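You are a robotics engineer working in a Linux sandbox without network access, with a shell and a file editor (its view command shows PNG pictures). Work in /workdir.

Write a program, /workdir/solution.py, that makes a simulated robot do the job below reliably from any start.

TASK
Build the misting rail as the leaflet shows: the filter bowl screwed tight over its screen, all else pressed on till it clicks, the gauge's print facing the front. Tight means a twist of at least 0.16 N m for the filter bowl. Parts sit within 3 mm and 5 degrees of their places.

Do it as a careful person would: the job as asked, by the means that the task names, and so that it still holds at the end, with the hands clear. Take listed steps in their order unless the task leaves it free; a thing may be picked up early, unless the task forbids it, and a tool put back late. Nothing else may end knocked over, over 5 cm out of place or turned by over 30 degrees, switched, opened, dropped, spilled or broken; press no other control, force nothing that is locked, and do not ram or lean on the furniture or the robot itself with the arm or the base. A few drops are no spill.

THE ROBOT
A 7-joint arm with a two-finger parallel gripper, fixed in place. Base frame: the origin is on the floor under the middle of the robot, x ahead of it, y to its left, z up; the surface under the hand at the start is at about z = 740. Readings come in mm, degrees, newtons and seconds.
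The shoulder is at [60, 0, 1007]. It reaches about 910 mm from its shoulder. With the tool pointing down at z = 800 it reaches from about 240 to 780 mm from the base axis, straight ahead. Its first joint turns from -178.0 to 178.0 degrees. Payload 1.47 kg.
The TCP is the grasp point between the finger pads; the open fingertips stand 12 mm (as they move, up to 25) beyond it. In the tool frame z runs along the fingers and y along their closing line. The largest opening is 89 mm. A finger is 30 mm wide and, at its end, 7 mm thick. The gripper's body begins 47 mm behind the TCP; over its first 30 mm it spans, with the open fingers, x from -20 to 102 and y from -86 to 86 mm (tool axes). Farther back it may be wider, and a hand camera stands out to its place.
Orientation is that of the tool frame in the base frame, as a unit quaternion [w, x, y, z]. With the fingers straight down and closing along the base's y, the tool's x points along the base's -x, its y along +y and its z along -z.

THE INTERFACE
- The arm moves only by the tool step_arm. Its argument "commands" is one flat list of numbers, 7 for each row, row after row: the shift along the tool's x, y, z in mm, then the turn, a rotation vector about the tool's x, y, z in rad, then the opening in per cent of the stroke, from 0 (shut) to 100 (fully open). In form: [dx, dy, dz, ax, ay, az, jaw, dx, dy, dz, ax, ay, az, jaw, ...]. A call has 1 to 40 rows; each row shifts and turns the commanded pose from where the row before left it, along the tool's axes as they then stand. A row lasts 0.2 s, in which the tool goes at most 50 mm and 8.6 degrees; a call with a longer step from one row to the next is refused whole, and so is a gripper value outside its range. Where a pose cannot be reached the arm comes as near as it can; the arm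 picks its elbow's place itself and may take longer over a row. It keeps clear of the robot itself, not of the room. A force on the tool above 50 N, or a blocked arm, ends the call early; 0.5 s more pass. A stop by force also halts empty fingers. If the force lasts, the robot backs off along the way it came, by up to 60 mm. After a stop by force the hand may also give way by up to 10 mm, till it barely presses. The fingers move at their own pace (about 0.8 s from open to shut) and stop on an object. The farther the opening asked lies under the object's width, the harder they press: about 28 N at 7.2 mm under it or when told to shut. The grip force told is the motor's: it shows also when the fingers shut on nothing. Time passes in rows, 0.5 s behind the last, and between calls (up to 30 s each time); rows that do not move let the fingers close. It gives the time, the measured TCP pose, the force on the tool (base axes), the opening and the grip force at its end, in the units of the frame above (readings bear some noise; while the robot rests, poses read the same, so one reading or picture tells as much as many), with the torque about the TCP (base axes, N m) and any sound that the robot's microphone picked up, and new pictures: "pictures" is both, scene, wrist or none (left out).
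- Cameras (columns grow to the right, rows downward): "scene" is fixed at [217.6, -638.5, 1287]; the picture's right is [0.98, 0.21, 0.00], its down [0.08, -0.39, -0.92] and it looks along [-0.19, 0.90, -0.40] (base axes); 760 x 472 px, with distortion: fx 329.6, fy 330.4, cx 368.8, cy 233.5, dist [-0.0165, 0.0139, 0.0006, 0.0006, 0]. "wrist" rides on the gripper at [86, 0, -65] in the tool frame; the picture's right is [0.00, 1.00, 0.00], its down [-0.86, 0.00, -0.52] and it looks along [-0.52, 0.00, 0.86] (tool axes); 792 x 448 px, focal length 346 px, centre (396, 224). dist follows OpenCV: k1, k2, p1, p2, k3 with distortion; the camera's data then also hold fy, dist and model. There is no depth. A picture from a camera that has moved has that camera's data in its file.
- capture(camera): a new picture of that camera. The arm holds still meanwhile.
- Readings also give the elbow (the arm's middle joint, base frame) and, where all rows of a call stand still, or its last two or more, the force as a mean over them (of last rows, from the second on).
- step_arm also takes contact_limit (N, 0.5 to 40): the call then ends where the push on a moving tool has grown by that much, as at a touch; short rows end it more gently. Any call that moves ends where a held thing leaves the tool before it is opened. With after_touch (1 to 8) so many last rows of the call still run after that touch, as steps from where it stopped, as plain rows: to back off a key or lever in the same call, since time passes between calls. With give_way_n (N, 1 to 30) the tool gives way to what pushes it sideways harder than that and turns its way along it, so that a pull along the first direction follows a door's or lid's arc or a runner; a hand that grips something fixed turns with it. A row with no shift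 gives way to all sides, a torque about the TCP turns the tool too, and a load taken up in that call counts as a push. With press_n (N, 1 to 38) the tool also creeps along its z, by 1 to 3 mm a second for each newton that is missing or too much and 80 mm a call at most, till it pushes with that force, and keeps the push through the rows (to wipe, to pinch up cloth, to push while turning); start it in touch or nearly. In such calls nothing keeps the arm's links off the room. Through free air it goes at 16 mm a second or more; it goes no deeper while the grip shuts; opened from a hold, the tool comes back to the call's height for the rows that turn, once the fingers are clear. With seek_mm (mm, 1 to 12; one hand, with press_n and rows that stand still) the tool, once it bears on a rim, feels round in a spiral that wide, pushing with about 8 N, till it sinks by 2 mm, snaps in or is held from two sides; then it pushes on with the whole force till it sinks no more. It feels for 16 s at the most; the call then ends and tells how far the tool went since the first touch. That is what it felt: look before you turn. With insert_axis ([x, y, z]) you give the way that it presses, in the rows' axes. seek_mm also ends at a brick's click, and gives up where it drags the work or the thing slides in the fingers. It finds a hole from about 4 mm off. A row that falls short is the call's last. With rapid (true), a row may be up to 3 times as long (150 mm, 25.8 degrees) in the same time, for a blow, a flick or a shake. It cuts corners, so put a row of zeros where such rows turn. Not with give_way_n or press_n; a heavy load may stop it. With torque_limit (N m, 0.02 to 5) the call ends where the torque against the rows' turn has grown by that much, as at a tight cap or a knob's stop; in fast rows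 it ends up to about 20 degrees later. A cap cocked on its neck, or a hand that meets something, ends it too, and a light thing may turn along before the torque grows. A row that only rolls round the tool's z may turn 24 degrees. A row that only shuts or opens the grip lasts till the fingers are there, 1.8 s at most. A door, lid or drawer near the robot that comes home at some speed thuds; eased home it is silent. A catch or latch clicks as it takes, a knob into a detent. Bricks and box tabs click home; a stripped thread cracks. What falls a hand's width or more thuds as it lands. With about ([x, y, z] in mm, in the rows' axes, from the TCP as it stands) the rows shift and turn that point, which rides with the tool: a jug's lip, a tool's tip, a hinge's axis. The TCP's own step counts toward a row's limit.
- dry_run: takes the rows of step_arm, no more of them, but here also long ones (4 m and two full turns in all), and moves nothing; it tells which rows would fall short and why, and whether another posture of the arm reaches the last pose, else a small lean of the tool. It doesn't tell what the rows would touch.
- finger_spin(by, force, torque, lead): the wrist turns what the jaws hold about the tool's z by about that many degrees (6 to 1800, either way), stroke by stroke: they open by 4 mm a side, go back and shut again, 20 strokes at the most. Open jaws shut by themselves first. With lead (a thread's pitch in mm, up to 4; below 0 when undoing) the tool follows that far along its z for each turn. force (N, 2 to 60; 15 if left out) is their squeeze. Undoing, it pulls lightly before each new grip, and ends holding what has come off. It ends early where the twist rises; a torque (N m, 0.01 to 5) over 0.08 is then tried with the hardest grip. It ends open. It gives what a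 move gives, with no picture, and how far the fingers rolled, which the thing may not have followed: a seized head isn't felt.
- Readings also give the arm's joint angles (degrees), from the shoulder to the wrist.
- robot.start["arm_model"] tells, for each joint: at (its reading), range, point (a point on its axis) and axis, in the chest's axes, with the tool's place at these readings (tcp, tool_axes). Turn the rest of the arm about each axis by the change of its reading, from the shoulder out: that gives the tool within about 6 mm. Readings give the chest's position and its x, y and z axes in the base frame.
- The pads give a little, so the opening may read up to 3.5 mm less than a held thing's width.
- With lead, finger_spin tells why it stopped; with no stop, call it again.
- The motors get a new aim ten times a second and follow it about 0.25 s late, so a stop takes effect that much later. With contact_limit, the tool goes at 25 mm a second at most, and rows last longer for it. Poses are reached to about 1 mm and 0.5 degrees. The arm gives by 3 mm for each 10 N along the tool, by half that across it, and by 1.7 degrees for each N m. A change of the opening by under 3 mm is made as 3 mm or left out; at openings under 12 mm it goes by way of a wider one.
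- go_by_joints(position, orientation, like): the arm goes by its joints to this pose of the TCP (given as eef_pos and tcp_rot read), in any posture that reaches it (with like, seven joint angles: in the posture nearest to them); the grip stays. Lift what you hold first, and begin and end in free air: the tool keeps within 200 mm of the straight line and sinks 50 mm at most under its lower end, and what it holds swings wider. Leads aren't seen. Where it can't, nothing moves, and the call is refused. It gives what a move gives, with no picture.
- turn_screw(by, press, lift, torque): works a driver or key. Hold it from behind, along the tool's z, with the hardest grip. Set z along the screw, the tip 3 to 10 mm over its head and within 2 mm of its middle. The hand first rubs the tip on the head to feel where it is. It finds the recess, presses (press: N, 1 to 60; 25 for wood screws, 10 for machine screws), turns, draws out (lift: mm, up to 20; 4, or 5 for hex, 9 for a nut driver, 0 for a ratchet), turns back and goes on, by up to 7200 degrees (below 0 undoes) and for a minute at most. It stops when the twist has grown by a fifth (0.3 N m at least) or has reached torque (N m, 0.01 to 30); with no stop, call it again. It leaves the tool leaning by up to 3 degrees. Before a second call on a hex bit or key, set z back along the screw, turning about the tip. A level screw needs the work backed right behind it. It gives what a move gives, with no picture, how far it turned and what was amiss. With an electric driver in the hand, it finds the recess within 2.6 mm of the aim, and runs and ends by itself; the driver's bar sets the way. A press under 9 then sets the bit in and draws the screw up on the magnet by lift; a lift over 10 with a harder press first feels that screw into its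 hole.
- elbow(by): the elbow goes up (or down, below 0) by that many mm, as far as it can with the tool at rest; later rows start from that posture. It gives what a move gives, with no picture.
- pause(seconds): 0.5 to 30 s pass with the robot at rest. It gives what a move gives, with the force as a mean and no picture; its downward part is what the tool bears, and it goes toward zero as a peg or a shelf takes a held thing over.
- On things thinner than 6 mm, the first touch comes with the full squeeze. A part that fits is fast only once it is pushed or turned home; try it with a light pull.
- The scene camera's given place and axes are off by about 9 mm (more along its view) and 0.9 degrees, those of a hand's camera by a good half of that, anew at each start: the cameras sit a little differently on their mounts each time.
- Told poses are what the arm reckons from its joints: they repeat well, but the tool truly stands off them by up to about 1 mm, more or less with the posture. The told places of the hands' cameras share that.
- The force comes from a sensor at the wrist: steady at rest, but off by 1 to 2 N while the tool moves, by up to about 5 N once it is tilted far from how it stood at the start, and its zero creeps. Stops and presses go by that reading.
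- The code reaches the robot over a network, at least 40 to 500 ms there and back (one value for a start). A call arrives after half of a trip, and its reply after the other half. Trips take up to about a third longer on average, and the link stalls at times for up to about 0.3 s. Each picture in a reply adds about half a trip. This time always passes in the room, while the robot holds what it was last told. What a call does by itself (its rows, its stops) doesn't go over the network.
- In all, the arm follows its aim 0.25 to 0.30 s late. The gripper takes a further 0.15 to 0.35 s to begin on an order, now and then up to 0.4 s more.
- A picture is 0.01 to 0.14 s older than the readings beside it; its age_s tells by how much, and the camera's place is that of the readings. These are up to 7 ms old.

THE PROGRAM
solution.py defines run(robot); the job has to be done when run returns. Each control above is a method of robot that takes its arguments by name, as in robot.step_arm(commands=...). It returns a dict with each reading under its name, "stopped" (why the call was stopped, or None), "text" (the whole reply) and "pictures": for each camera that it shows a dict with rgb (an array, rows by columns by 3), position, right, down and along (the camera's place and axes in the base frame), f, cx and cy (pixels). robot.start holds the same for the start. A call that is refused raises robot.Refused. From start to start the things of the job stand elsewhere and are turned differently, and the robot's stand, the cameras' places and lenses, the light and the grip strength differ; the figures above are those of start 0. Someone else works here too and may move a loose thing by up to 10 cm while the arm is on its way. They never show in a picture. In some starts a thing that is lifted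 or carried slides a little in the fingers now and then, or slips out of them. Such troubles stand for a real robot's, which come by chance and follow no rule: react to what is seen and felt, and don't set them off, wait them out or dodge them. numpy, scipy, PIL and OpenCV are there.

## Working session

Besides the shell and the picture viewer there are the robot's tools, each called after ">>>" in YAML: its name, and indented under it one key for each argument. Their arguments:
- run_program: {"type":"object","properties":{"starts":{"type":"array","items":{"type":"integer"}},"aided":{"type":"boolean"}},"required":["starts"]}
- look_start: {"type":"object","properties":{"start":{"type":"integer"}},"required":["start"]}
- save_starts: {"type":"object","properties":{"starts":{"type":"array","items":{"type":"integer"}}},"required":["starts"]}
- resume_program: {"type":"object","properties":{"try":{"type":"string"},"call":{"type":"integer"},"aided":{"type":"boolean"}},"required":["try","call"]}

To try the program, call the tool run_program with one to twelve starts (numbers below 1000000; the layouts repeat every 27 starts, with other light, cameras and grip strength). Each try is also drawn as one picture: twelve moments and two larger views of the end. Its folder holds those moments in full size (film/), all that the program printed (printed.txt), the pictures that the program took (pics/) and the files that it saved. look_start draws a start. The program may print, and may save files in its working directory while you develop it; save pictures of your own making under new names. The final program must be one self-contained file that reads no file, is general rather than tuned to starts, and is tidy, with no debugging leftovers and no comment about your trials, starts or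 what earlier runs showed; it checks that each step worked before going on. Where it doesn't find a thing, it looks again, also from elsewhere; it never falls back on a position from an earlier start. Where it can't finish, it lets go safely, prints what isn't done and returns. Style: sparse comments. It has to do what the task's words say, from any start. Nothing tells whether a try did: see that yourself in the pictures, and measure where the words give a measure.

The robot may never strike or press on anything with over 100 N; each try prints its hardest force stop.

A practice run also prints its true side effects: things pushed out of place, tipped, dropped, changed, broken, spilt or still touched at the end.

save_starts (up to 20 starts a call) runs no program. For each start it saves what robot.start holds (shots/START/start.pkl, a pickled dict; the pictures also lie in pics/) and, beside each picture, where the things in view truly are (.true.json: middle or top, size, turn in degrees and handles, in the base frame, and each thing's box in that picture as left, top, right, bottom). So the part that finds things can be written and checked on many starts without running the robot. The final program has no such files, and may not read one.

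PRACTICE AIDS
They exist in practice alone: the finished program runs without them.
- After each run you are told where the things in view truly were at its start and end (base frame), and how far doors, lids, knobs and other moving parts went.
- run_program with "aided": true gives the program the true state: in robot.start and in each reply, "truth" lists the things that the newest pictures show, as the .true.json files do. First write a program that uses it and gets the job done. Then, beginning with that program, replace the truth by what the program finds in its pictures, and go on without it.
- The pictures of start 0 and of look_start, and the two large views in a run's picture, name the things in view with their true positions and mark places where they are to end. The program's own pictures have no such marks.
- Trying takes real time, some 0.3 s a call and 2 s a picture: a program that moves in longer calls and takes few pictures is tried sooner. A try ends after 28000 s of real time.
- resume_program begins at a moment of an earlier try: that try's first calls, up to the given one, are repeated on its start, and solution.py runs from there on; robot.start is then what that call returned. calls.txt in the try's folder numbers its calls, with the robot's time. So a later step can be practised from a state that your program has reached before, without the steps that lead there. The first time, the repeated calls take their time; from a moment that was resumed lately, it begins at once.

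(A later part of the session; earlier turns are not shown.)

```bash
cd /workdir && cat src/6_bench.py
```

```text
# The leaflet's steps: the part, its station, and its height over the manifold.
STEPS = (('filter screen', 0, 8), ('filter bowl', 0, 1), ('valve wheel', 1, 0), ('pressure gauge', 2, 0),
         ('short riser', 4, 0), ('short riser', 5, 0), ('long riser', 3, 0), ('long riser', 6, 0),
         ('orange nozzle', 4, 55), ('orange nozzle', 5, 55), ('blue nozzle', 3, 95), ('blue nozzle', 6, 95))

# What it costs a plan to move another part out of the way, and to set a part down for a new grip.
MOVABLE, REGRIP = 25.0, 3.0
DRAG = 45.0


def alike(part, other):
    return part.kind == other.kind and norm(part.middle - other.middle) < 15


def unread(part):
    """The gauge goes to its seat only from where it stands with its print up."""
    return np.inf if 'gauge' in part.kind and part.axis[2] < 0.9 else 0.0


class Bench:
    """What is known of the things on the bench, and the plans that follow from it."""

    def __init__(self, kin):
        self.kin = kin
        self.leaflets, self.rail, self.strip, self.clutter = [], None, None, None
        self.loose, self.doubted, self.balked, self.dragged, self.done = [], [], [], [], 0
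        self.spots, self.border = np.zeros((0, 3)), None

    def seat(self, step):
        kind, station, height = STEPS[step]
        return Part(kind, self.rail.stations[station].foot + height * UP, self.rail.rot)

    def fitted(self):
        return [self.seat(step) for step in range(self.done)]

    def top(self, station):
        """The uppermost thing at a station."""
        return [self.rail.stations[station],
                *(self.seat(step) for step in range(self.done) if STEPS[step][1] == station)][-1]

    def mark(self, station):
        """What to look for at a station."""
        top = self.top(station)
        if 'riser' not in top.kind:
            return top
        tip = f'{top.kind} tip'
        return Part(tip, top.foot + (top.shape.length - SHAPES[tip].length) * UP, top.rot)

    def blocks(self):
        return self.leaflets + [self.rail.plate, self.rail.body, self.rail.inlet]

    def fixed(self):
        rail = self.rail.solids + self.fitted() if self.rail else []
        return self.leaflets + rail + (self.strip.solids if self.strip else [])

    def solids(self, but=None):
        return self.fixed() + [p for p in self.loose if p is not but] + ([self.clutter] if self.clutter else [])

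    def obstacles(self, but=None, loose=np.inf):
        return ([(solid, np.inf) for solid in self.fixed()] + [(self.clutter, 12.0)]
                + [(part, loose) for part in self.loose if part is not but])

    def missing(self):
        kinds = [kind for kind, _, _ in STEPS[self.done:]]
        return [kind for kind in dict.fromkeys(kinds) if kinds.count(kind) > sum(p.kind == kind for p in self.loose)]

    def doubt(self, part):
        """What speaks against a find: it was in vain before, was there all along, or lies far from the kit."""
        doubt = 0.06 * sum(alike(part, other) for other in self.doubted)
        doubt += 0.02 * sum(alike(part, other) for other, _ in self.balked + self.dragged)
        if self.clutter:
            doubt += 0.08 * (self.clutter.distance(part.middle) < 2) + max(-self.inland(part.middle) - 120, 0) / 1000
        return doubt

    def candidates(self, views, centre, radius, **how):
        """Pairs of a merit and a missing part that the views may show, the best first."""
        strip = find_strip(views, self.blocks()) if any('riser' in kind for kind in self.missing()) else None
        if strip and (not self.strip or max(self.strip.board.distance(np.array(strip.pegs))) > 0):
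            self.strip = strip
        pegs, board = (self.strip.pegs, [self.strip.board]) if self.strip else ([], [])
        known = self.loose + self.fitted() + board
        found = find_parts(views, self.missing(), centre, radius, self.blocks(), known, pegs, **how)
        found = sorted(((merit - self.doubt(part), part) for merit, part in found), key=lambda f: -f[0])
        return [(merit, part) for i, (merit, part) in enumerate(found) if self.wants(merit, part)
                and not any(alike(part, better) for _, better in found[:i])]

    def all_spots(self, centre):
        """Spots close together on the bench around a centre, and on top of the manifold."""
        grid = [centre + [x, y, 0] for x in range(-108, 109, 36) for y in range(-108, 109, 36)]
        return grid + [self.rail.origin + along * self.rail.rot[:, 0] for along in np.arange(-164.0, 170, 21)]

    def wants(self, merit, part):
        """Whether a find is missing and not a known part; one that is plain to see may have pushed a neighbour."""
        return part.kind in self.missing() and gap_to(part, self.loose) > (-13 if merit > 0.55 else -5)

    def adopt(self, candidates, least=0.41):
        for merit, part in candidates:
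            if merit > least and self.wants(merit, part):
                self.loose.append(part)

    def chart(self, views):
        """Notes the clutter, and the bare spots among the kit's things where a part may be set down."""
        feet = np.array([part.foot[:2] for part in self.loose if 'riser' in part.kind])
        if self.strip and len(feet) == len(self.strip.pegs):
            self.strip = Strip(feet.mean(0), bearing(np.linalg.svd(feet - feet.mean(0))[2][0]))
        self.clutter = Clutter(views, self.fixed() + self.loose)
        corners = [self.rail.plate.corners()] + [p.middle + 25 * heading(np.arange(0.0, 360, 45)) for p in self.loose]
        corners += [self.strip.board.corners()] if self.strip else []
        self.border = ConvexHull(np.vstack(corners)[:, :2]).equations
        ground = Ground(views, BENCH, self.leaflets)
        bare = (ground.merged('plain') > 0.45) & (ground.count > 0)
        for thing in self.loose + [self.rail.plate]:
            bare |= thing.distance(ground.points) < 25
        points = ground.points[::4, ::4][ndimage.distance_transform_edt(bare)[::4, ::4] * ground.CELL > 30]
        self.spots = points[self.inland(points) > 12]

    def inland(self, points):
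        """How far the points lie inside the area that the kit covers."""
        return -(points[..., :2] @ self.border[:, :2].T + self.border[:, 2]).max(-1)

    def free_spots(self, part, keep_off=()):
        """A few roomy spots in easy reach, the best first."""
        spots, radius = self.spots, self.kin.radius(self.spots)
        room = np.min([solid.distance(spots + height * UP) for solid in [*self.solids(part), *keep_off]
                       for height in (5, 60)], 0)
        merit = (np.minimum(room, 75) + np.minimum(self.inland(spots), 40) / 2 - norm(spots - part.foot) / 40
                 - np.maximum(np.abs(radius - 500) - 90, 0) / 3)
        chosen = []
        for i in np.argsort(-merit):
            if room[i] > 32 and len(chosen) < 6 and all(norm(spots[i] - spot) > 50 for spot in chosen):
                chosen.append(spots[i])
        return chosen

    def balking(self, part, ways):
        """For each hold and roll, what it costs that the fingers were stopped on much the same way before."""
        rots = np.array([hold.tool_pose(part, ROLLS)[1] for hold in ways])
        count = sum((rots * rot).sum((2, 3)) > 2.85 for other, rot in self.balked if alike(part, other))
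        return np.where(count > 1, np.inf, 6.0 * count)

    def plan(self, part, seat, keep_off, far=False):
        """How to take a part to its seat, or without one just out of the way.

        Gives the hold, its roll and posture at the part, and where to set the part down for another grip;
        or None if there is no way.
        """
        ways = holds(part.kind, far)
        firmness = np.array([hold.cost for hold in ways])

        def costs(pose):
            return grasp_costs(self.kin, pose, ways, self.obstacles(part))[0]

        source, above = grasp_costs(self.kin, part, ways, self.obstacles(part, MOVABLE))
        source += firmness[:, None] + self.balking(part, ways)
        ending = np.where([hold.skew for hold in ways], np.inf, 0.0)[:, None]
        best, stops, there = (np.full_like(source, np.inf), None), [], np.zeros((0, len(ways)))
        if seat:
            ending = costs(seat) + np.array([fitting_cost(hold) for hold in ways])[:, None]
            best = source + unread(part) + (ending if 'gauge' in part.kind else ending.min(1, keepdims=True)), None
        axes = [UP] + ([] if part.axis[2] > 0.9 else list(heading(np.arange(0.0, 360.0, 45.0))))
        for spot in self.free_spots(part, keep_off):
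            if best[0].min() < source.min() + (10 if best[1] else 7):
                break
            stops += [resting(part.kind, spot, axis) for axis in axes]
            there = np.vstack([there] + [costs(stop).min(1) for stop in stops[len(there):]])
            again = REGRIP + there + firmness
            onward = (again + ending.min(1)).min(1) + [unread(stop) for stop in stops]
            for _ in range(2):
                onward = np.minimum(onward, (again[:, None] + there + onward[:, None]).min((1, 2)))
            plans = [(source + (cost + rest)[:, None], stop) for stop, cost, rest in zip(stops, there, onward)]
            best = min([best] + plans, key=lambda plan: plan[0].min())
        total, stop = best
        if np.isinf(total.min()):
            return None if far else self.plan(part, seat, keep_off, far=True)
        way, roll = np.unravel_index(total.argmin(), total.shape)
        return ways[way], ROLLS[roll], above[way, roll], stop

    def plan_touch(self, part, ways, points, rolls=ROLLS):
        """How the shut fingertips get onto a point of the part and on to the others: cost, posture above, pose."""
        points = [Part(part.kind, point, np.eye(3)) for point in points]
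        costs, postures = zip(*(grasp_costs(self.kin, point, ways, self.obstacles(part), rolls) for point in points))
        cost = np.max(costs, 0) + [[hold.cost] for hold in ways]
        way, roll = np.unravel_index(cost.argmin(), cost.shape)
        return cost.min(), postures[0][way, roll], ways[way].tool_pose(points[0], rolls[roll])

    def plan_drag(self, part):
        """How to roll a part into the open under the fingertips: posture above, pose and shift; or None.

        Their leading edge is best the lowest, so that the rest stays clear of what the part lies against.
        """
        ways = [touch_hold(part.kind, -side * dip, side * 11, abs(dip - 20) / 5, 90 + side * 90)
                for dip in (-15, 0, 15, 25) for side in (1, -1)]
        ways += [touch_hold(part.kind, lean, x, 12, spin + about) for about in (0, 180)
                 for lean, x, spin in ((-20, 11, 90), (20, -11, 90), (35, -11, 90), (60, -15, 0))]
        spheres, options = part_spheres(part), []
        for along, yaw in itertools.product((0, -0.3, 0.3), np.arange(0.0, 360.0, 15.0)):
            line = part.middle + along * part.shape.length * part.axis + np.arange(80.0)[:, None] * UP
            top, shift = line[part.distance(line) <= 0][-1], DRAG * heading(yaw)
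            cost, *plan = self.plan_touch(part, ways, [top - UP, top + shift - 3 * UP], turn(yaw * UP)[None])
            path = spheres[:, :3] + np.array([0.2, 0.4, 0.8])[:, None, None] * shift
            room = clearance(path, spheres[:, 3], self.solids(part), 25).mean()
            tried = sum(alike(part, other) and norm(shift - earlier) < 15 for other, earlier in self.dragged)
            cost += abs(self.kin.radius(top + shift) - 500) / 30 - room
            cost += 15 * (abs(along) + abs(heading(yaw) @ part.axis) + tried)
            options.append((cost, *plan, shift))
        cost, *plan = min(options, key=lambda option: option[0])
        on_peg = part.axis[2] > 0.9 and part.lowest > BENCH + 10
        return None if np.isinf(cost) or on_peg else plan

    def plan_slide(self, reach):
        """The shift that brings the filter head within reach, and the space that the manifold sweeps."""
        rail, line = self.rail, np.arange(-160.0, 161.0, 5.0)
        shifts = np.stack([*np.meshgrid(line, line), np.zeros((len(line),) * 2)], -1).reshape(-1, 3)
        shifts = shifts[self.kin.radius(rail.stations[0].foot + shifts) < reach]
        edge = [(x, y, -30) for x in np.linspace(-167, 177, 24) for y in (-40, 40)]
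        edge += [(x, y, -30) for x in (-167, 177) for y in (-20, 0, 20)] + [(-183, 0, -18)]
        edge = rail.origin + np.array(edge) @ rail.rot.T
        swept = (edge + shifts[:, None, None] * np.linspace(0.2, 1, 7)[:, None, None]).reshape(len(shifts), -1, 3)
        cost = norm(shifts) / 15 + np.maximum(self.kin.radius(rail.stations[-1].foot + shifts) - reach, 0) / 15
        cost += np.maximum(-self.inland(edge + shifts[:, None]).min(1) - 10, 0) / 3
        for solid in self.leaflets + [self.clutter] + ([self.strip.board] if self.strip else []):
            gap = solid.distance(swept).min(1)
            cost += np.where(gap > min(8, solid.distance(edge).min()), np.maximum(20 - gap, 0) / 5, 60)
        gaps = [part.distance(swept).min(1) for part in self.loose]
        cost += sum(6.0 * (gap < 22) for gap in gaps)
        if cost.min() >= 60:
            raise Trouble('the manifold cannot be drawn nearer')
        best = cost.argmin()
        shift, plate = shifts[best] @ rail.rot, rail.plate
        area = Block(rail.origin, rail.rot, plate.low + np.minimum(shift, 0), plate.high + np.maximum(shift, 0))
        return shifts[best], [part for part, gap in zip(self.loose, gaps) if gap[best] < 22], area
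```

```bash
cd /workdir && sed -n 1,300p src/7_job.py
```

```text
TIGHT, PITCH = 0.22, 2.0
SECTORS = ((-10, 110), (-25, 112))
# Where to feel for a pin: across the fingers' closing line, and along it.
PROBES = np.array([(0, 0), (2.5, 0), (-2.5, 0), (0, 2.2), (0, -2.2), (5, 0), (-5, 0),
                   (2.5, 2.2), (-2.5, -2.2), (2.5, -2.2), (-2.5, 2.2), (7.5, 0), (-7.5, 0)])


class Job:
    def __init__(self, robot):
        self.arm = Arm(robot)
        self.kin = self.arm.kin
        self.bench = Bench(self.kin)
        self.last_seen, self.rail_in_doubt, self.setbacks = None, False, 0

    # Looking

    def sweep(self, first, last):
        """Pictures of a sector of the bench, from above and then looking outwards."""
        stops = [(yaw, 490, 1190, 31) for yaw in np.arange(first, last + 1, 30.0)]
        stops += [(yaw, 560, 1250, 56) for yaw in np.arange(last - 8, first - 1, -16.0)]
        views = []
        for yaw, radius, height, lean in stops:
            rot = tool_frame(yaw, lean)
            pos = [*self.kin.shoulder[:2], height] + radius * heading(yaw) - rot @ CAMERA_AT
            with contextlib.suppress(Trouble):
                self.arm.travel(self.kin.solve(pos[None], rot[None])[0][0], self.bench.solids())
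                views.append(self.arm.look())
        return views

    def look_at(self, targets, distance, solids):
        """A picture of each target, steeply from above and each from another side."""
        views = []
        for target in targets:
            joints, cost, rots, sights = self.arm.viewpoints(target, distance, solids)
            cost = cost + 20 * np.maximum(sights[:, 2] + 0.85, 0) + norm(joints - self.arm.joints) / 300
            cost += sum(2 * np.maximum(rots[:, :, 1] @ view.tool_rot[:, 1] + 0.3, 0) for view in views)
            for goal in joints[cost.argsort()[:4]]:
                with contextlib.suppress(Trouble):
                    self.arm.travel(goal, solids)
                    views.append(self.arm.look())
                    break
        return views

    def survey(self):
        arm, bench, views, close = self.arm, self.bench, [], []
        low_things = column(BENCH * UP, 2000, 125)
        arm.open(STROKE)
        for sector, stations in zip(SECTORS, ((1, 4, 2), (3, 0, 5))):
            views += self.sweep(*sector)
            arm.camera.balance(views)
            bench.leaflets = find_leaflets(views)
            if rough := find_rail(views, bench.leaflets):
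                close += self.look_at([rough.stations[i].foot for i in stations], 260, bench.leaflets + [low_things])
                bench.rail = align_rail(close, rough, rough.stations, 28, calibrate=True) if close else None
            if bench.rail:
                break
        else:
            raise Trouble('the manifold was not found')
        bench.leaflets = find_leaflets(views) or bench.leaflets
        if strip := find_strip(views, bench.blocks()):
            close += self.look_at(np.array(strip.pegs[::3]) + 50 * UP, 290, bench.leaflets + [low_things])
        bench.adopt(bench.candidates(views + close, bench.rail.origin, 750))
        bench.chart(views + close)
        close += self.look_at([bench.rail.stations[i].foot for i in (5, 0, 3)], 165, bench.solids())
        bench.rail = align_rail(close, bench.rail, bench.rail.stations, 5, calibrate=True) or bench.rail
        if bench.missing():
            views += close + self.sweep(*SECTORS[1])
            bench.adopt(bench.candidates(views, bench.rail.origin, 750))
            bench.chart(views)

    def locate_rail(self):
        bench = self.bench
        marks = [bench.mark(station) for station in range(len(STATIONS))]
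        for distance, reach in ((200, 10), (300, 20)):
            views = self.look_at([marks[1].middle, marks[4].middle], distance, bench.solids())
            rail = align_rail(views, bench.rail, marks, reach) if views else None
            if rail:
                bench.rail, self.rail_in_doubt = rail, False
                return
        raise Trouble('the manifold is not where it was')

    def examine(self, part, merit):
        """A closer look at what may be a lost part; gives its merit and its pose."""
        bench, height = self.bench, max(SHAPES[kind].length for kind in self.bench.missing()) + PEG_FOOT - BENCH
        spot = np.array([*part.middle[:2], RAIL_TOP if part.lowest > RAIL_TOP - 1 else BENCH])
        views = self.look_at([part.middle] * 3, 140 + height, bench.solids() + [column(spot, 100, height)])
        if len(views) < 2:
            return merit, part
        poses = [part, *rests(part.kind, spot, unusual=True)]
        merit, seen = best_rest(views, poses, 20, bench.fixed() + bench.loose, anyhow=True)
        return merit - bench.doubt(part) / 2, seen

    def follow_up(self, views, centre, radius, spots=None):
        """Examines the likeliest places where the views may show a lost part."""
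        bench = self.bench
        for merit, part in bench.candidates(views, centre, radius, unusual=True, spots=spots)[:4]:
            if merit > 0.24 and bench.wants(merit, part):
                bench.adopt([self.examine(part, merit)], least=max(0.42 - 0.02 * self.setbacks, 0.34))
                if bench.wants(0.0, part):
                    bench.doubted.append(part)

    def search(self, kind):
        """Looks for a part that is lost, first near where it was last and then everywhere."""
        bench = self.bench
        if kind in bench.missing() and self.last_seen is not None:
            self.make_room(STROKE)
            centre = np.array([*self.last_seen[:2], BENCH])
            views = self.look_at([centre] * 3, 330, bench.solids() + [column(centre, 160, 125)])
            self.follow_up(views, centre, 260)
            if kind in bench.missing():
                self.follow_up(views, centre, 140, bench.all_spots(centre))
        for sector in SECTORS:
            if kind in bench.missing():
                self.make_room(STROKE)
                self.follow_up(self.sweep(*sector), bench.rail.origin, 900)

    def find(self, kind):
        """The loose part of this kind that is easiest to take."""
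        bench = self.bench
        self.search(kind)
        parts = [part for part in bench.loose if part.kind == kind]
        if not parts:
            raise Trouble(f'the {kind} was not found')
        ways = holds(kind)
        return min(parts, key=lambda part: grasp_costs(self.kin, part, ways, bench.obstacles(part))[0].min())

    def replace(self, part, seen):
        self.bench.loose[self.bench.loose.index(part)] = seen
        return seen

    def lose(self, part, why):
        self.bench.loose.remove(part)
        raise Trouble(f'the {part.kind} {why}', part.middle)

    def miss(self, part, why='is not where it was seen'):
        self.bench.doubted.append(part)
        self.lose(part, why)

    def confirm(self, part, slack):
        """The part as seen from just above it, and whether that is much as expected."""
        merit, seen = sight(self.arm.look(), part, 14, self.bench.fixed())
        if merit < 0.28:
            self.miss(part)
        if part.kind == 'filter screen' and seen.axis @ part.axis < 0:
            seen = seen.nudged(0.0, 180 * UP)  # Its two ends are alike.
        near = norm(seen.middle - part.middle) < slack and norm(turn_between(seen.rot, part.rot)) < 2 * slack
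        return self.replace(part, seen), near

    def inspect_gauge(self, gauge):
        views = self.look_at([gauge.middle] * 2, 170, self.bench.solids())
        merit, seen = best_rest(views, [gauge], 12, self.bench.fixed())
        if merit < 0.28:
            self.miss(gauge)
        return self.replace(gauge, read_dial(views, seen))

    # Handling

    def make_room(self, opening):
        """Sets the fingers' opening where they touch nothing in doing so."""
        arm = self.arm
        swept = np.vstack([hand_spheres(width) for width in np.linspace(arm.opening, opening, 4)])
        if abs(opening - arm.opening) > 1.5 and self.kin.gaps(arm.joints[None], swept, self.bench.solids())[0] < 4:
            self.rise()
        arm.open(opening)

    def approach(self, above, opening):
        self.make_room(opening)
        self.arm.travel(above, self.bench.solids())

    def lower(self, pos, rot, slack):
        """Goes down onto a grasp; tells whether it got there."""
        arm = self.arm
        arm.home_in(pos + 0.7 * LIFT * way_out(rot), rot)
        if arm.feel(pos):
            arm.glide(arm.pos + way_out(rot))
        return norm(arm.pos - pos) < slack

    def rise(self):
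        self.arm.glide(self.arm.pos + LIFT * (UP if self.arm.held else way_out(self.arm.rot)), stride=8)

    def take(self, part, seat, keep_off=()):
        """Picks a part up; gives its hold, and where to set it down if it cannot go to its seat yet."""
        arm, bench = self.arm, self.bench
        if seat and part.kind == 'pressure gauge' and part.axis[2] > 0.9:
            part = self.inspect_gauge(part)
        for slack in (5, 5, 7, 9, 12):
            plan = bench.plan(part, seat, keep_off)
            if not plan or len(keep_off) > 3:
                self.dislodge(part, keep_off)
                continue
            hold, roll, above, stop = plan
            blockers = [other for other in bench.loose if other is not part
                        and np.isinf(grasp_costs(self.kin, part, [hold], [(other, np.inf)], roll[None])[0].min())]
            if blockers:
                self.move_aside(blockers[0], [self.corridor(part, above), *keep_off])
                continue
            self.approach(above, hold.width + SPARE)
            part, as_planned = self.confirm(part, slack)
            if as_planned:
                break
        else:
            raise Trouble(f'no grasp of the {part.kind} was found')
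        if not self.lower(*hold.tool_pose(part, roll), slack=3.5):
            bench.balked.append((part, arm.rot))
            self.lose(part, 'does not let the fingers round it')
        arm.shut()
        narrowest = min(hold.width, part.shape.grip[0], part.shape.length) if hold.skew else hold.width
        if not narrowest - 4 < arm.opening < hold.width + 3:
            arm.open(hold.width + SPARE)
            self.miss(part)
        bench.loose.remove(part)
        held = part.within(arm.pos, arm.rot)
        if not hold.skew:
            held = held.nudged([0, -held.middle[1], 0], np.degrees(np.cross(held.axis, held.axis * [1, 0, 1])))
        arm.held, arm.held_width = held, narrowest
        self.rise()
        return Hold(Part(part.kind, hold.part.foot, hold.part.rot @ roll.T), hold.width), stop

    def touch(self, pos, rot):
        """Sets the fingertips on something that is expected at this pose; gives the force at rest, or None."""
        self.arm.home_in(pos + 12 * UP, rot)
        zero = self.arm.force
        return zero if self.arm.feel(pos - 7 * UP, limit=3) else None

    def clear_around(self, part, keep_off):
        """Moves aside the neighbour that most crowds the hand over a part."""
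        gaps = {other: other.distance(part.middle + 80 * UP) for other in self.bench.loose if other is not part}
        if len(keep_off) > 2 or min(gaps.values(), default=np.inf) > 130:
            self.miss(part, 'cannot be taken where it was seen')
        self.move_aside(min(gaps, key=gaps.get), [column(part.middle - 30 * UP, 90, 120), *keep_off])

    def dislodge(self, part, keep_off):
        """Drags a part that the fingers cannot get round, which then has to be found anew."""
        arm, plan = self.arm, self.bench.plan_drag(part)
        if not plan:
            return self.clear_around(part, keep_off)
        above, pose, shift = plan
        self.bench.dragged.append((part, shift))
        self.approach(above, 0.0)
        zero = self.touch(*pose)
        if zero is not None:
            arm.bear(4, zero)
            arm.send(arm.rows_to(arm.pos + shift, arm.rot, 1.3), press_n=5, give_way_n=10,
                     insert_axis=(-UP @ arm.rot).tolist())
            arm.rest()
        self.rise()
        self.lose(part, 'had to be dragged clear')

    def corridor(self, part, joints):
        """The space between a part and the wrist that reaches for it."""
        wrist = self.kin.forward(joints[None])[2][0, 5] - part.middle
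        return Block(part.middle, turn(bearing(wrist) * UP), (-50, -90, -100), (norm(wrist[:2]) + 80, 90, 200))

    def move_aside(self, part, keep_off):
        self.set_down(*self.take(part, None, keep_off))

    def carry(self, hold, goal, rolls=ROLLS):
        """Brings the held part above a goal; gives the goal as rolled to suit the hand."""
        cost, above = grasp_costs(self.kin, goal, [hold], self.bench.obstacles(), rolls)
        cost = cost[0] + norm(above[0] - self.arm.joints) / 300
        if not np.isfinite(cost.min()):
            raise Trouble(f'the {goal.kind} cannot be brought to its place')
        self.arm.travel(above[0, cost.argmin()], self.bench.solids())
        return Part(goal.kind, goal.foot, goal.rot @ rolls[cost.argmin()])

    def free_shifts(self, shifts):
        """Those of the shifts that the tool can make without coming near anything."""
        arm = self.arm
        places = arm.pos + np.vstack([share * shifts for share in (0.35, 0.7, 1)])
        joints, cost = self.kin.solve(places, np.tile(arm.rot, (len(places), 1, 1)), arm.joints)
        free = np.isfinite(cost) & (self.kin.gaps(joints, arm.spheres(), self.bench.solids()) > 4)
        return shifts[free.reshape(3, -1).all(0) | (norm(shifts) == 0)]

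    def check_held(self):
        """Notes how the part sits in the fingers; where it seems to have slid, against two backgrounds."""
        arm, view = self.arm, self.arm.look()
        seen = sight_held([view], arm.held)
        if norm(seen.foot - arm.held.foot) > 2.5 or norm(seen.axis - arm.held.axis) > 0.08:
            shifts = [side * arm.rot[:, 1] + up * UP for up in (10, 40) for side in (30, -30, 18, -18)] + [40 * UP]
            for shift in self.free_shifts(np.array(shifts))[:1]:
                arm.glide(view.tool_pos + shift)
                seen = sight_held([view, arm.look()], arm.held)
                arm.glide(view.tool_pos)
        arm.held = seen
        return view

    def aim(self, goal, height):
        """Puts the held part right over the goal."""
        rot = goal.rot @ self.arm.held.rot.T
        self.arm.home_in(goal.foot + height * UP - rot @ self.arm.held.foot, rot)

    def let_go(self, zero):
        self.arm.bear(0.5, zero)
        self.arm.open(self.arm.opening + SPARE)
        self.rise()

    def set_down(self, hold, stop):
        arm = self.arm
```

```bash
cd /workdir && sed -n 300,600p src/7_job.py
```

```text
        arm = self.arm
        stop = self.carry(hold, stop)
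        if not hold.skew:
            self.check_held()
        self.aim(stop, 15)
        zero = arm.force
        arm.feel(arm.pos - 24 * UP, limit=3)
        self.bench.loose.append(resting(stop.kind, arm.held.carried(arm.pos, arm.rot).middle, stop.axis))
        self.let_go(zero)

    def put_back(self):
        """Sets down a part that is still held after a setback, from a little above if the fingers are in the way."""
        arm, bench = self.arm, self.bench
        hold, part = Hold(arm.held, arm.held_width), arm.held.carried(arm.pos, arm.rot)
        axes = (UP, *heading(np.arange(0.0, 360.0, 45.0)))
        for drop in (0, 4, 10, 20):
            stops = [resting(part.kind, spot, axis, BENCH + drop) for spot in bench.free_spots(part) for axis in axes]
            costs = [grasp_costs(self.kin, stop, [hold], bench.obstacles())[0].min() + 4 * (stop.axis[2] < 0.5)
                     for stop in stops]
            if np.isfinite(min(costs, default=np.inf)):
                return self.set_down(hold, stops[np.argmin(costs)])
        raise Trouble(f'there is nowhere to set the {part.kind} down')

    # Fitting

    def side_views(self, view, thing, neighbours):
        """Places near the tool's own from which the held part and the neighbours hide least of a thing."""
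        arm, closing = self.arm, self.arm.rot[:, 1]
        steps = np.array(list(itertools.product(range(-40, 41, 10), (-25, 0, 25))))
        held = arm.held.carried(arm.pos, arm.rot)

        def cost(shift):
            screens = [held] + [part.nudged(-shift) for part in neighbours]
            return norm(shift) / 200 + abs(shift @ closing) / 200 - outline(view, thing.nudged(-shift), screens)[2]
        shifts = self.free_shifts(steps @ np.array([np.cross(closing, UP), closing]))
        return [arm.pos + shift for shift in sorted(shifts, key=cost)]

    def sight_support(self, station):
        """Where the thing that takes the held part stands, against where it was expected."""
        arm, support, offsets = self.arm, self.bench.mark(station), []
        neighbours = [part for part in self.bench.fitted() if 10 < norm((part.foot - support.foot)[:2]) < 110]
        view = self.check_held()
        for pos in self.side_views(view, support, neighbours)[:3]:
            if norm(pos - arm.pos) > 3:
                arm.glide(pos)
                view = self.check_held()
            screens = [arm.held.carried(view.tool_pos, view.tool_rot)] + neighbours
            merit, shift = match(view, support, 6, screens)
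            if merit and merit > 0.3:
                offset = settle([view], slid(view, support, shift), (3, 2, 1.5), screens).foot - support.foot
                # A large offset counts only once a second view bears it out.
                if any(norm(offset - other) < 1.5 for other in [0.0, *offsets]):
                    return offset, view
                offsets.append(offset)
        if not offsets and self.setbacks < 2:
            raise Trouble('the place on the manifold cannot be seen')
        return np.zeros(3), view

    def height_over(self, seat):
        return self.arm.held.carried(self.arm.pos, self.arm.rot).foot[2] - seat.foot[2]

    def caught(self, zero):
        """Whether the held part is on a pin, which keeps it from going to either side."""
        self.arm.bear(0, zero)
        return all(self.arm.hemmed_in(side * self.arm.rot[:, 1], zero) for side in (1, -1))

    def probe(self, seat, clear, place):
        """Lowers the held part a little beside its seat; gives the force at rest and the height where it stops."""
        arm, closing = self.arm, self.arm.rot[:, 1]
        self.aim(seat.nudged(place @ np.array([np.cross(closing, UP), closing])), clear)
        zero = arm.force
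        arm.feel(arm.pos - (clear + 6) * UP, limit=3)
        arm.bear(5, zero, lambda: self.height_over(seat) < -7)
        return zero, self.height_over(seat)

    def seat_held(self, seat, clear):
        """Lowers the held part onto its pin, feeling round for it if need be; gives the force at rest."""
        arm, heights = self.arm, []
        sitting, plainly = (7.3, 1.5) if 'bowl' in seat.kind else (4.5, 2.5)
        for place in PROBES:
            zero, height = self.probe(seat, clear, place)
            if height < -7:
                break
            heights.append(height)
            if -3 < height < max(sitting, max(heights) - plainly) or (height < clear - 2.5 and self.caught(zero)):
                return zero
            if arm.feel(arm.pos + (clear - height) * UP, limit=6):
                # It does not lift off, so it has taken hold.
                arm.bear(5, zero)
                return zero
            # Where the part went plainly deeper than here, it was on the pin.
            if min(heights) < height - plainly:
                return self.probe(seat, clear, PROBES[np.argmin(heights)])[0]
        raise Trouble(f'the {seat.kind} does not go onto its place')

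    def press_home(self, zero, force, depth):
        """Presses till a click, by that depth at most, and then a little on; tells whether there was one."""
        arm = self.arm
        clicks, lowest = arm.clicks, arm.pos[2] - depth
        arm.bear(force, zero, lambda: arm.clicks > clicks or arm.pos[2] < lowest)
        if arm.clicks > clicks:
            lowest = arm.pos[2] - 3
            arm.bear(16, zero, lambda: (arm.force - zero)[2] > 15 or arm.pos[2] < lowest)
        return arm.clicks > clicks

    def press_on_top(self, part):
        """Presses a part home with the shut fingers."""
        arm, clicks = self.arm, self.arm.clicks
        ways = [touch_hold(part.kind, lean, -7.5 * np.sign(lean), abs(lean) / 5) for lean in (0, 15, -15, 30, -30)]
        cost, above, pose = self.bench.plan_touch(part, ways, [part.foot + part.shape.length * UP])
        if np.isinf(cost):
            return False
        self.approach(above, 0.0)
        zero = self.touch(*pose)
        if zero is not None:
            self.press_home(zero, 36, 10)
            arm.nudge(15 * UP)
        self.rise()
        return arm.clicks > clicks

    def spin(self, **how):
        """Turns what the fingers hold; tells whether that ended at the torque asked for."""
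        reply = self.arm.call('finger_spin', force=15, **how)
        self.arm.jaw = 100 * self.arm.opening / STROKE
        return 'torque asked' in str(reply['stopped'])

    def screw_tight(self, seat, zero):
        """Screws the bowl down from where it rests on its thread; tells whether it is tight and home."""
        arm = self.arm
        off_centre, arm.held = norm((arm.pos - seat.foot)[:2]), None
        if off_centre > 2.5 or norm(arm.rot[:2, 2]) > 0.04:
            arm.bear(0.5, zero)
            arm.open(arm.opening + 2 * SPARE)
            arm.home_in(seat.foot + 46 * UP, tool_frame(bearing(arm.rot[:, 0])))
        # A thread that binds at once is crossed.
        crossed = self.spin(by=400, torque=TIGHT, lead=PITCH)
        if crossed:
            self.spin(by=-580, lead=-PITCH)
        tight = not crossed and any(self.spin(by=700, torque=TIGHT, lead=PITCH) for _ in range(4))
        arm.open(seat.shape.grip[0] + SPARE)
        self.rise()
        return tight

    def fit(self, hold):
        arm, bench = self.arm, self.bench
        kind, station, _ = STEPS[bench.done]
        seat, support = bench.seat(bench.done), bench.top(station)
        clear = support.foot[2] + support.shape.length - seat.foot[2] + 5
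        raised = max(clear + 12 - LIFT, 0) * UP
        keyed = kind == 'pressure gauge'
        seat = self.carry(hold, seat.nudged(raised), ROLLS[:1] if keyed else ROLLS).nudged(-raised)
        self.rail_in_doubt = True
        offset, view = self.sight_support(station)
        if keyed:
            pose = view.tool_pos, view.tool_rot
            arm.held = read_dial([view], arm.held.carried(*pose), roughly_known=True).within(*pose)
        seat, clicks = seat.nudged(offset), arm.clicks
        zero = self.seat_held(seat, clear)
        if kind == 'filter bowl':
            home = self.screw_tight(seat, zero)
        elif kind == 'filter screen':
            self.press_home(zero, 9, self.height_over(seat) + 4)
            home = self.height_over(seat) < 7
            self.let_go(zero)
        else:
            home = arm.clicks > clicks or self.press_home(zero, 30, max(self.height_over(seat), 2) + 4)
            if not home and (arm.force - zero)[2] < 6:
                raise Trouble(f'the {kind} slid off its place')
            self.let_go(zero)
        bench.loose.append(seat)
        if not home and ('filter' in kind or not self.press_on_top(seat)):
            raise Trouble(f'the {kind} did not go home')
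        bench.loose.remove(seat)
        self.rail_in_doubt = False
        bench.done += 1

    def draw_rail_nearer(self):
        """Slides the manifold till the hand can stand straight over the filter head."""
        arm, bench = self.arm, self.bench
        reach = self.kin.reach_down(RAIL_TOP + 110)
        if self.kin.radius(bench.rail.stations[0].foot) < reach - 3:
            return
        shift, blockers, area = bench.plan_slide(reach - 12)
        for part in blockers:
            self.move_aside(part, [area])
        rail, width = bench.rail, 42.0
        hand, options = hand_spheres(width + 2 * SPARE, width), []
        others = [solid for solid in bench.solids() if solid not in rail.solids]
        for along, way, lean in itertools.product(range(-100, 121, 20), (0, 180), (0, -15, 15, -30, 30)):
            rot = tool_frame(rail.pose[2] + way, lean)
            pos = rail.origin + along * rail.rot[:, 0] - (23 - 0.25 * abs(lean)) * UP - fingertip(width) * rot[:, 2]
            poses = np.array([pos + LIFT * UP, pos, pos + shift / 2, pos + shift, pos + shift + LIFT * UP])
            joints, cost = self.kin.solve(poses, np.tile(rot, (len(poses), 1, 1)))
            gap = clearance(*self.kin.spheres(joints, hand), others).min()
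            cost = cost.max() + abs(along) / 10 + abs(lean) / 15 + crowding(gap - 4, np.inf)
            options.append((cost, joints[0], pos, rot))
        cost, above, pos, rot = min(options, key=lambda option: option[0])
        if np.isinf(cost):
            raise Trouble('the manifold cannot be gripped')
        self.approach(above, width + 2 * SPARE)
        zero = arm.force
        if not self.lower(pos, rot, slack=4):
            raise Trouble('the fingers did not get round the manifold')
        arm.shut()
        start = arm.pos
        if abs(arm.opening - width) < 6:
            for _ in range(3):
                if norm((start + shift - arm.pos)[:2]) > 3:
                    arm.glide(arm.pos + (start + shift - arm.pos) * [1, 1, 0], stride=4)
                    arm.bear(0, zero)
            bench.rail = Rail(*(rail.pose + (arm.pos - start) * [1, 1, 0]))
        arm.open(width + 2 * SPARE)
        self.rise()
        self.locate_rail()
        if self.kin.radius(bench.rail.stations[0].foot) > reach - 3:
            raise Trouble('the filter head is still too far')

    def next_step(self):
        bench = self.bench
        if self.arm.held:
            self.put_back()
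        if self.rail_in_doubt:
            self.locate_rail()
        if bench.done == 0:
            self.draw_rail_nearer()
        for _ in range(6):
            hold, stop = self.take(self.find(STEPS[bench.done][0]), bench.seat(bench.done))
            if stop is None:
                return self.fit(hold)
            self.set_down(hold, stop)
        raise Trouble('no grip was found in which to fit the part')

    @contextlib.contextmanager
    def attempt(self):
        """Lets a step fail, noting why, and where a part went missing."""
        try:
            yield
        except Trouble as trouble:
            print(f'Setback: {trouble}.')
            self.last_seen = self.last_seen if trouble.place is None else trouble.place

    def back_off(self):
        arm = self.arm
        arm.rest()
        if arm.pos[2] < RAIL_TOP + 180:
            arm.feel(arm.pos + LIFT * (UP if arm.held else way_out(arm.rot)), limit=12)

    def withdraw(self):
        """Lets go of what may still be held, and takes the hand clear."""
        arm = self.arm
        with self.attempt():
            if arm.held:
                self.put_back()
        with self.attempt():
            if arm.held:
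                zero = arm.force
                arm.feel(np.array([*arm.pos[:2], BENCH]), limit=3, stride=12)
                self.let_go(zero)
        for goal in arm.raised(arm.joints)[::-1]:
            with contextlib.suppress(Trouble):
                return arm.travel(goal, self.bench.solids())

    def build(self):
        bench = self.bench
        with self.attempt():
            self.survey()
        while bench.clutter and bench.done < len(STEPS) and self.setbacks < 10:
            done = bench.done
            with self.attempt():
                self.next_step()
            self.setbacks = 0 if bench.done > done else self.setbacks + 1
            if self.setbacks:
                with self.attempt():
                    self.back_off()


def run(robot):
    job = Job(robot)
    job.build()
    job.withdraw()
    left = [kind for kind, _, _ in STEPS[job.bench.done:]]
    print('Not fitted: ' + ', '.join(left) if left else 'The misting rail is built.')
```

>>> run_program:
  starts: [273,274,275,276,277,278,279]

```text
start 273: the program ran to its end; ended at 1062 s after 512 calls; force stops 0; side effects: none; picture: runs/058_start273/film.png
truly, at the start (base frame, mm): mist manifold middle [195.0, 619.0, 768.0], turned -179.0 degrees; filter screen middle [-84.0, 602.0, 757.0], turned -46.0 degrees; filter bowl middle [27.0, 459.0, 767.0], turned 33.0 degrees; valve wheel middle [84.0, 534.0, 753.0], turned -83.0 degrees; pressure gauge middle [-1.0, 526.0, 755.0], turned 97.0 degrees; long riser middle [136.0, 453.0, 808.0], turned -10.0 degrees; blue nozzle middle [429.0, 493.0, 750.0], turned 97.0 degrees; short riser middle [266.0, 432.0, 788.0], turned -10.0 degrees; orange nozzle middle [349.0, 480.0, 750.0], turned 90.0 degrees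; short riser middle [223.0, 439.0, 788.0], turned -10.0 degrees; orange nozzle middle [370.0, 407.0, 750.0], turned -78.0 degrees; long riser middle [179.0, 446.0, 808.0], turned -10.0 degrees; blue nozzle middle [272.0, 532.0, 750.0], turned 64.0 degrees; peg strip middle [201.0, 442.0, 753.0], turned -10.0 degrees
truly, at the end (base frame, mm): mist manifold middle [195.0, 619.0, 768.0], turned -179.0 degrees; filter screen middle [326.0, 620.0, 801.0], turned -91.0 degrees; filter bowl middle [327.0, 620.0, 804.0], turned 15.0 degrees; valve wheel middle [272.0, 620.0, 789.0], turned -42.0 degrees; pressure gauge middle [217.0, 619.0, 791.0], turned -179.0 degrees; long riser middle [41.0, 617.0, 830.0], turned 2.0 degrees; blue nozzle middle [167.0, 618.0, 885.0], turned -102.0 degrees; short riser middle [125.0, 618.0, 810.0], turned 12.0 degrees; orange nozzle middle [125.0, 618.0, 845.0], turned -121.0 degrees; short riser middle [83.0, 617.0, 810.0], turned -9.0 degrees; orange nozzle middle [83.0, 617.0, 845.0], turned -88.0 degrees; long riser middle [167.0, 618.0, 830.0], turned -10.0 degrees; blue nozzle middle [41.0, 617.0, 885.0], turned -59.0 degrees
The misting rail is built.

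start 274: the program ran to its end; ended at 889 s after 452 calls; force stops 0; side effects: none; picture: runs/058_start274/film.png
truly, at the start (base frame, mm): mist manifold middle [469.0, 287.0, 768.0], turned 134.0 degrees; filter screen middle [227.0, 351.0, 757.0], turned -110.0 degrees; filter bowl middle [433.0, 543.0, 767.0], turned -83.0 degrees; valve wheel middle [250.0, 547.0, 753.0], turned 166.0 degrees; pressure gauge middle [223.0, 271.0, 755.0], turned -104.0 degrees; long riser middle [362.0, 196.0, 808.0], turned -29.0 degrees; blue nozzle middle [617.0, 276.0, 750.0], turned -27.0 degrees; short riser middle [477.0, 131.0, 788.0], turned -29.0 degrees; orange nozzle middle [594.0, 52.0, 750.0], turned -14.0 degrees; short riser middle [438.0, 153.0, 788.0], turned -29.0 degrees; orange nozzle middle [332.0, 139.0, 750.0], turned -16.0 degrees; long riser middle [400.0, 174.0, 808.0], turned -29.0 degrees; blue nozzle middle [539.0, 85.0, 750.0], turned -153.0 degrees; blue seedling pot middle [84.0, 522.0, 787.0], turned 54.0 degrees; pink seedling pot middle [144.0, 603.0, 787.0], turned 36.0 degrees; yellow seedling pot middle [214.0, 674.0, 787.0], turned 45.0 degrees
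truly, at the end (base frame, mm): mist manifold middle [468.0, 286.0, 768.0], turned 134.0 degrees; filter screen middle [559.0, 191.0, 801.0], turned -166.0 degrees; filter bowl middle [560.0, 191.0, 804.0], turned -117.0 degrees; valve wheel middle [522.0, 231.0, 789.0], turned 149.0 degrees; pressure gauge middle [484.0, 270.0, 791.0], turned 134.0 degrees; long riser middle [449.0, 306.0, 830.0], turned -24.0 degrees; blue nozzle middle [361.0, 397.0, 885.0], turned 145.0 degrees; short riser middle [420.0, 336.0, 810.0], turned -5.0 degrees; orange nozzle middle [420.0, 336.0, 845.0], turned -46.0 degrees; short riser middle [390.0, 367.0, 810.0], turned -45.0 degrees; orange nozzle middle [390.0, 367.0, 845.0], turned 135.0 degrees; long riser middle [361.0, 397.0, 830.0], turned -5.0 degrees; blue nozzle middle [449.0, 306.0, 885.0], turned -43.0 degrees
The misting rail is built.

start 275: the program ran to its end; ended at 1113 s after 630 calls; force stops 0; side effects: none; picture: runs/058_start275/film.png
truly, at the start (base frame, mm): mist manifold middle [724.0, 224.0, 768.0], turned 90.0 degrees; filter screen middle [688.0, 568.0, 757.0], turned -126.0 degrees; filter bowl middle [662.0, 472.0, 759.0], turned 44.0 degrees; valve wheel middle [519.0, 428.0, 753.0], turned -18.0 degrees; pressure gauge middle [586.0, 357.0, 755.0], turned 36.0 degrees; long riser middle [525.0, 269.0, 808.0], turned -104.0 degrees; blue nozzle middle [616.0, 264.0, 750.0], turned -83.0 degrees; short riser middle [492.0, 141.0, 788.0], turned -104.0 degrees; orange nozzle middle [553.0, 19.0, 750.0], turned 113.0 degrees; short riser middle [503.0, 183.0, 788.0], turned -104.0 degrees; orange nozzle middle [620.0, 195.0, 750.0], turned 22.0 degrees; long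 riser middle [514.0, 226.0, 808.0], turned -104.0 degrees; blue nozzle middle [438.0, 12.0, 750.0], turned -14.0 degrees; peg strip middle [509.0, 205.0, 753.0], turned -104.0 degrees
truly, at the end (base frame, mm): mist manifold middle [724.0, 224.0, 768.0], turned 90.0 degrees; filter screen middle [723.0, 92.0, 801.0], turned -165.0 degrees; filter bowl middle [723.0, 92.0, 804.0], turned -74.0 degrees; valve wheel middle [724.0, 147.0, 789.0], turned 12.0 degrees; pressure gauge middle [724.0, 202.0, 791.0], turned 90.0 degrees; long riser middle [724.0, 378.0, 830.0], turned -90.0 degrees; blue nozzle middle [724.0, 252.0, 885.0], turned -159.0 degrees; short riser middle [724.0, 294.0, 810.0], turned -14.0 degrees; orange nozzle middle [724.0, 336.0, 845.0], turned 171.0 degrees; short riser middle [724.0, 336.0, 810.0], turned -83.0 degrees; orange nozzle middle [724.0, 294.0, 845.0], turned 138.0 degrees; long riser middle [724.0, 252.0, 830.0], turned -115.0 degrees; blue nozzle middle [724.0, 378.0, 885.0], turned -151.0 degrees
Setback: the long riser left the fingers.
The misting rail is built.

start 276: the program ran to its end; ended at 1165 s after 615 calls; force stops 0; side effects: none; picture: runs/058_start276/film.png
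truly, at the start (base frame, mm): mist manifold middle [659.0, 234.0, 768.0], turned -93.0 degrees; filter screen middle [568.0, 485.0, 757.0], turned -139.0 degrees; filter bowl middle [658.0, 497.0, 759.0], turned 10.0 degrees; valve wheel middle [550.0, 160.0, 753.0], turned -105.0 degrees; pressure gauge middle [492.0, 424.0, 755.0], turned -136.0 degrees; long riser middle [458.0, 281.0, 808.0], turned -90.0 degrees; blue nozzle middle [573.0, -16.0, 750.0], turned 76.0 degrees; short riser middle [458.0, 149.0, 788.0], turned -90.0 degrees; orange nozzle middle [525.0, 73.0, 750.0], turned 60.0 degrees; short riser middle [458.0, 193.0, 788.0], turned -90.0 degrees; orange nozzle middle [437.0, -43.0, 750.0], turned -174.0 degrees; long riser middle [458.0, 237.0, 808.0], turned -90.0 degrees; blue nozzle middle [478.0, 58.0, 750.0], turned 155.0 degrees; pale slat middle [623.0, -345.0, 747.0], turned 1.0 degrees; pale slat middle [623.0, -395.0, 747.0], turned -1.0 degrees
truly, at the end (base frame, mm): mist manifold middle [651.0, 228.0, 768.0], turned -93.0 degrees; filter screen middle [658.0, 359.0, 801.0], turned -164.0 degrees; filter bowl middle [658.0, 360.0, 804.0], turned -77.0 degrees; valve wheel middle [655.0, 305.0, 789.0], turned -68.0 degrees; pressure gauge middle [652.0, 250.0, 791.0], turned -93.0 degrees; long riser middle [649.0, 200.0, 830.0], turned -102.0 degrees; blue nozzle middle [649.0, 200.0, 885.0], turned 139.0 degrees; short riser middle [647.0, 158.0, 810.0], turned -93.0 degrees; orange nozzle middle [647.0, 158.0, 845.0], turned 165.0 degrees; short riser middle [645.0, 116.0, 810.0], turned -113.0 degrees; orange nozzle middle [645.0, 116.0, 845.0], turned -95.0 degrees; long riser middle [642.0, 74.0, 830.0], turned -114.0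 degrees; blue nozzle middle [642.0, 74.0, 885.0], turned -73.0 degrees
Setback: the filter screen is not where it was seen.
Setback: the orange nozzle left the fingers.
The misting rail is built.

start 277: the program ran to its end; ended at 1055 s after 536 calls; force stops 0; side effects: none; picture: runs/058_start277/film.png
truly, at the start (base frame, mm): mist manifold middle [707.0, 145.0, 768.0], turned 87.0 degrees; filter screen middle [539.0, 467.0, 757.0], turned 24.0 degrees; filter bowl middle [724.0, 391.0, 759.0], turned 137.0 degrees; valve wheel middle [607.0, 248.0, 753.0], turned -103.0 degrees; pressure gauge middle [482.0, 376.0, 755.0], turned 90.0 degrees; long riser middle [478.0, 286.0, 808.0], turned -97.0 degrees; blue nozzle middle [566.0, 151.0, 750.0], turned 101.0 degrees; short riser middle [463.0, 155.0, 788.0], turned -97.0 degrees; orange nozzle middle [492.0, -22.0, 750.0], turned -45.0 degrees; short riser middle [468.0, 199.0, 788.0], turned -97.0 degrees; orange nozzle middle [535.0, 91.0, 750.0], turned 24.0 degrees; long riser middle [473.0, 242.0, 808.0], turned -97.0 degrees; blue nozzle middle [549.0, -68.0, 750.0], turned -137.0 degrees; pale slat middle [673.0, -395.0, 747.0], turned 1.0 degrees
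truly, at the end (base frame, mm): mist manifold middle [707.0, 145.0, 768.0], turned 87.0 degrees; filter screen middle [700.0, 13.0, 801.0], turned -17.0 degrees; filter bowl middle [700.0, 13.0, 804.0], turned -108.0 degrees; valve wheel middle [703.0, 68.0, 789.0], turned -145.0 degrees; pressure gauge middle [706.0, 123.0, 791.0], turned 87.0 degrees; long riser middle [708.0, 173.0, 830.0], turned -119.0 degrees; blue nozzle middle [708.0, 173.0, 885.0], turned -163.0 degrees; short riser middle [710.0, 215.0, 810.0], turned -99.0 degrees; orange nozzle middle [712.0, 257.0, 845.0], turned 167.0 degrees; short riser middle [712.0, 257.0, 810.0], turned -131.0 degrees; orange nozzle middle [710.0, 215.0, 845.0], turned -162.0 degrees; long riser middle [714.0, 299.0, 830.0], turned -99.0 degrees; blue nozzle middle [714.0, 299.0, 885.0], turned -154.0 degrees
The misting rail is built.

start 278: the program ran to its end; ended at 990 s after 553 calls; force stops 0; side effects: none; picture: runs/058_start278/film.png
truly, at the start (base frame, mm): mist manifold middle [272.0, 536.0, 768.0], turned 176.0 degrees; filter screen middle [-46.0, 526.0, 757.0], turned -94.0 degrees; filter bowl middle [-8.0, 656.0, 759.0], turned 101.0 degrees; valve wheel middle [87.0, 637.0, 753.0], turned 78.0 degrees; pressure gauge middle [-12.0, 388.0, 755.0], turned 14.0 degrees; long riser middle [179.0, 371.0, 808.0], turned -4.0 degrees; blue nozzle middle [482.0, 433.0, 750.0], turned -97.0 degrees; short riser middle [311.0, 362.0, 788.0], turned -4.0 degrees; orange nozzle middle [524.0, 617.0, 750.0], turned -156.0 degrees; short riser middle [267.0, 365.0, 788.0], turned -4.0 degrees; orange nozzle middle [469.0, 374.0, 750.0], turned 78.0 degrees; long riser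 middle [223.0, 368.0, 808.0], turned -4.0 degrees; blue nozzle middle [544.0, 478.0, 750.0], turned -108.0 degrees; peg strip middle [245.0, 366.0, 753.0], turned -4.0 degrees; blue seedling pot middle [-210.0, 428.0, 787.0], turned 99.0 degrees; pink seedling pot middle [-225.0, 528.0, 787.0], turned 81.0 degrees
truly, at the end (base frame, mm): mist manifold middle [272.0, 536.0, 768.0], turned 176.0 degrees; filter screen middle [403.0, 528.0, 801.0], turned -132.0 degrees; filter bowl middle [403.0, 528.0, 804.0], turned -103.0 degrees; valve wheel middle [348.0, 531.0, 789.0], turned 34.0 degrees; pressure gauge middle [294.0, 534.0, 791.0], turned 176.0 degrees; long riser middle [118.0, 546.0, 830.0], turned 13.0 degrees; blue nozzle middle [244.0, 538.0, 885.0], turned -48.0 degrees; short riser middle [202.0, 540.0, 810.0], turned 14.0 degrees; orange nozzle middle [160.0, 543.0, 845.0], turned 161.0 degrees; short riser middle [160.0, 543.0, 810.0], turned -18.0 degrees; orange nozzle middle [202.0, 540.0, 845.0], turned -104.0 degrees; long riser middle [244.0, 538.0, 830.0], turned 2.0 degrees; blue nozzle middle [118.0, 545.0, 885.0], turned 167.0 degrees; peg strip middle [245.0, 366.0, 753.0], turned -4.0 degrees
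The misting rail is built.

start 279: the program ran to its end; ended at 970 s after 559 calls; force stops 0; side effects: none; picture: runs/058_start279/film.png
truly, at the start (base frame, mm): mist manifold middle [719.0, 123.0, 768.0], turned 116.0 degrees; filter screen middle [559.0, 482.0, 757.0], turned -60.0 degrees; filter bowl middle [775.0, 439.0, 759.0], turned -172.0 degrees; valve wheel middle [700.0, 507.0, 753.0], turned -13.0 degrees; pressure gauge middle [645.0, 378.0, 755.0], turned 58.0 degrees; long riser middle [530.0, 282.0, 808.0], turned -84.0 degrees; blue nozzle middle [495.0, -42.0, 750.0], turned -141.0 degrees; short riser middle [544.0, 151.0, 788.0], turned -84.0 degrees; orange nozzle middle [571.0, -48.0, 750.0], turned -15.0 degrees; short riser middle [540.0, 195.0, 788.0], turned -84.0 degrees; orange nozzle middle [629.0, -132.0, 750.0], turned -161.0 degrees; long riser middle [535.0, 238.0, 808.0], turned -84.0 degrees; blue nozzle middle [509.0, -96.0, 750.0], turned -120.0 degrees; pale slat middle [723.0, -395.0, 747.0], turned 1.0 degrees; pale slat middle [723.0, -445.0, 747.0], turned -1.0 degrees
truly, at the end (base frame, mm): mist manifold middle [699.0, 123.0, 768.0], turned 115.0 degrees; filter screen middle [755.0, 4.0, 801.0], turned -109.0 degrees; filter bowl middle [756.0, 4.0, 804.0], turned -68.0 degrees; valve wheel middle [732.0, 53.0, 789.0], turned -119.0 degrees; pressure gauge middle [708.0, 103.0, 791.0], turned 115.0 degrees; long riser middle [633.0, 262.0, 830.0], turned -88.0 degrees; blue nozzle middle [687.0, 148.0, 885.0], turned -165.0 degrees; short riser middle [669.0, 186.0, 810.0], turned -89.0 degrees; orange nozzle middle [669.0, 186.0, 845.0], turned -164.0 degrees; short riser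 middle [651.0, 224.0, 810.0], turned -99.0 degrees; orange nozzle middle [651.0, 224.0, 845.0], turned 115.0 degrees; long riser middle [687.0, 148.0, 830.0], turned -98.0 degrees; blue nozzle middle [633.0, 262.0, 885.0], turned 136.0 degrees
The misting rail is built.
```

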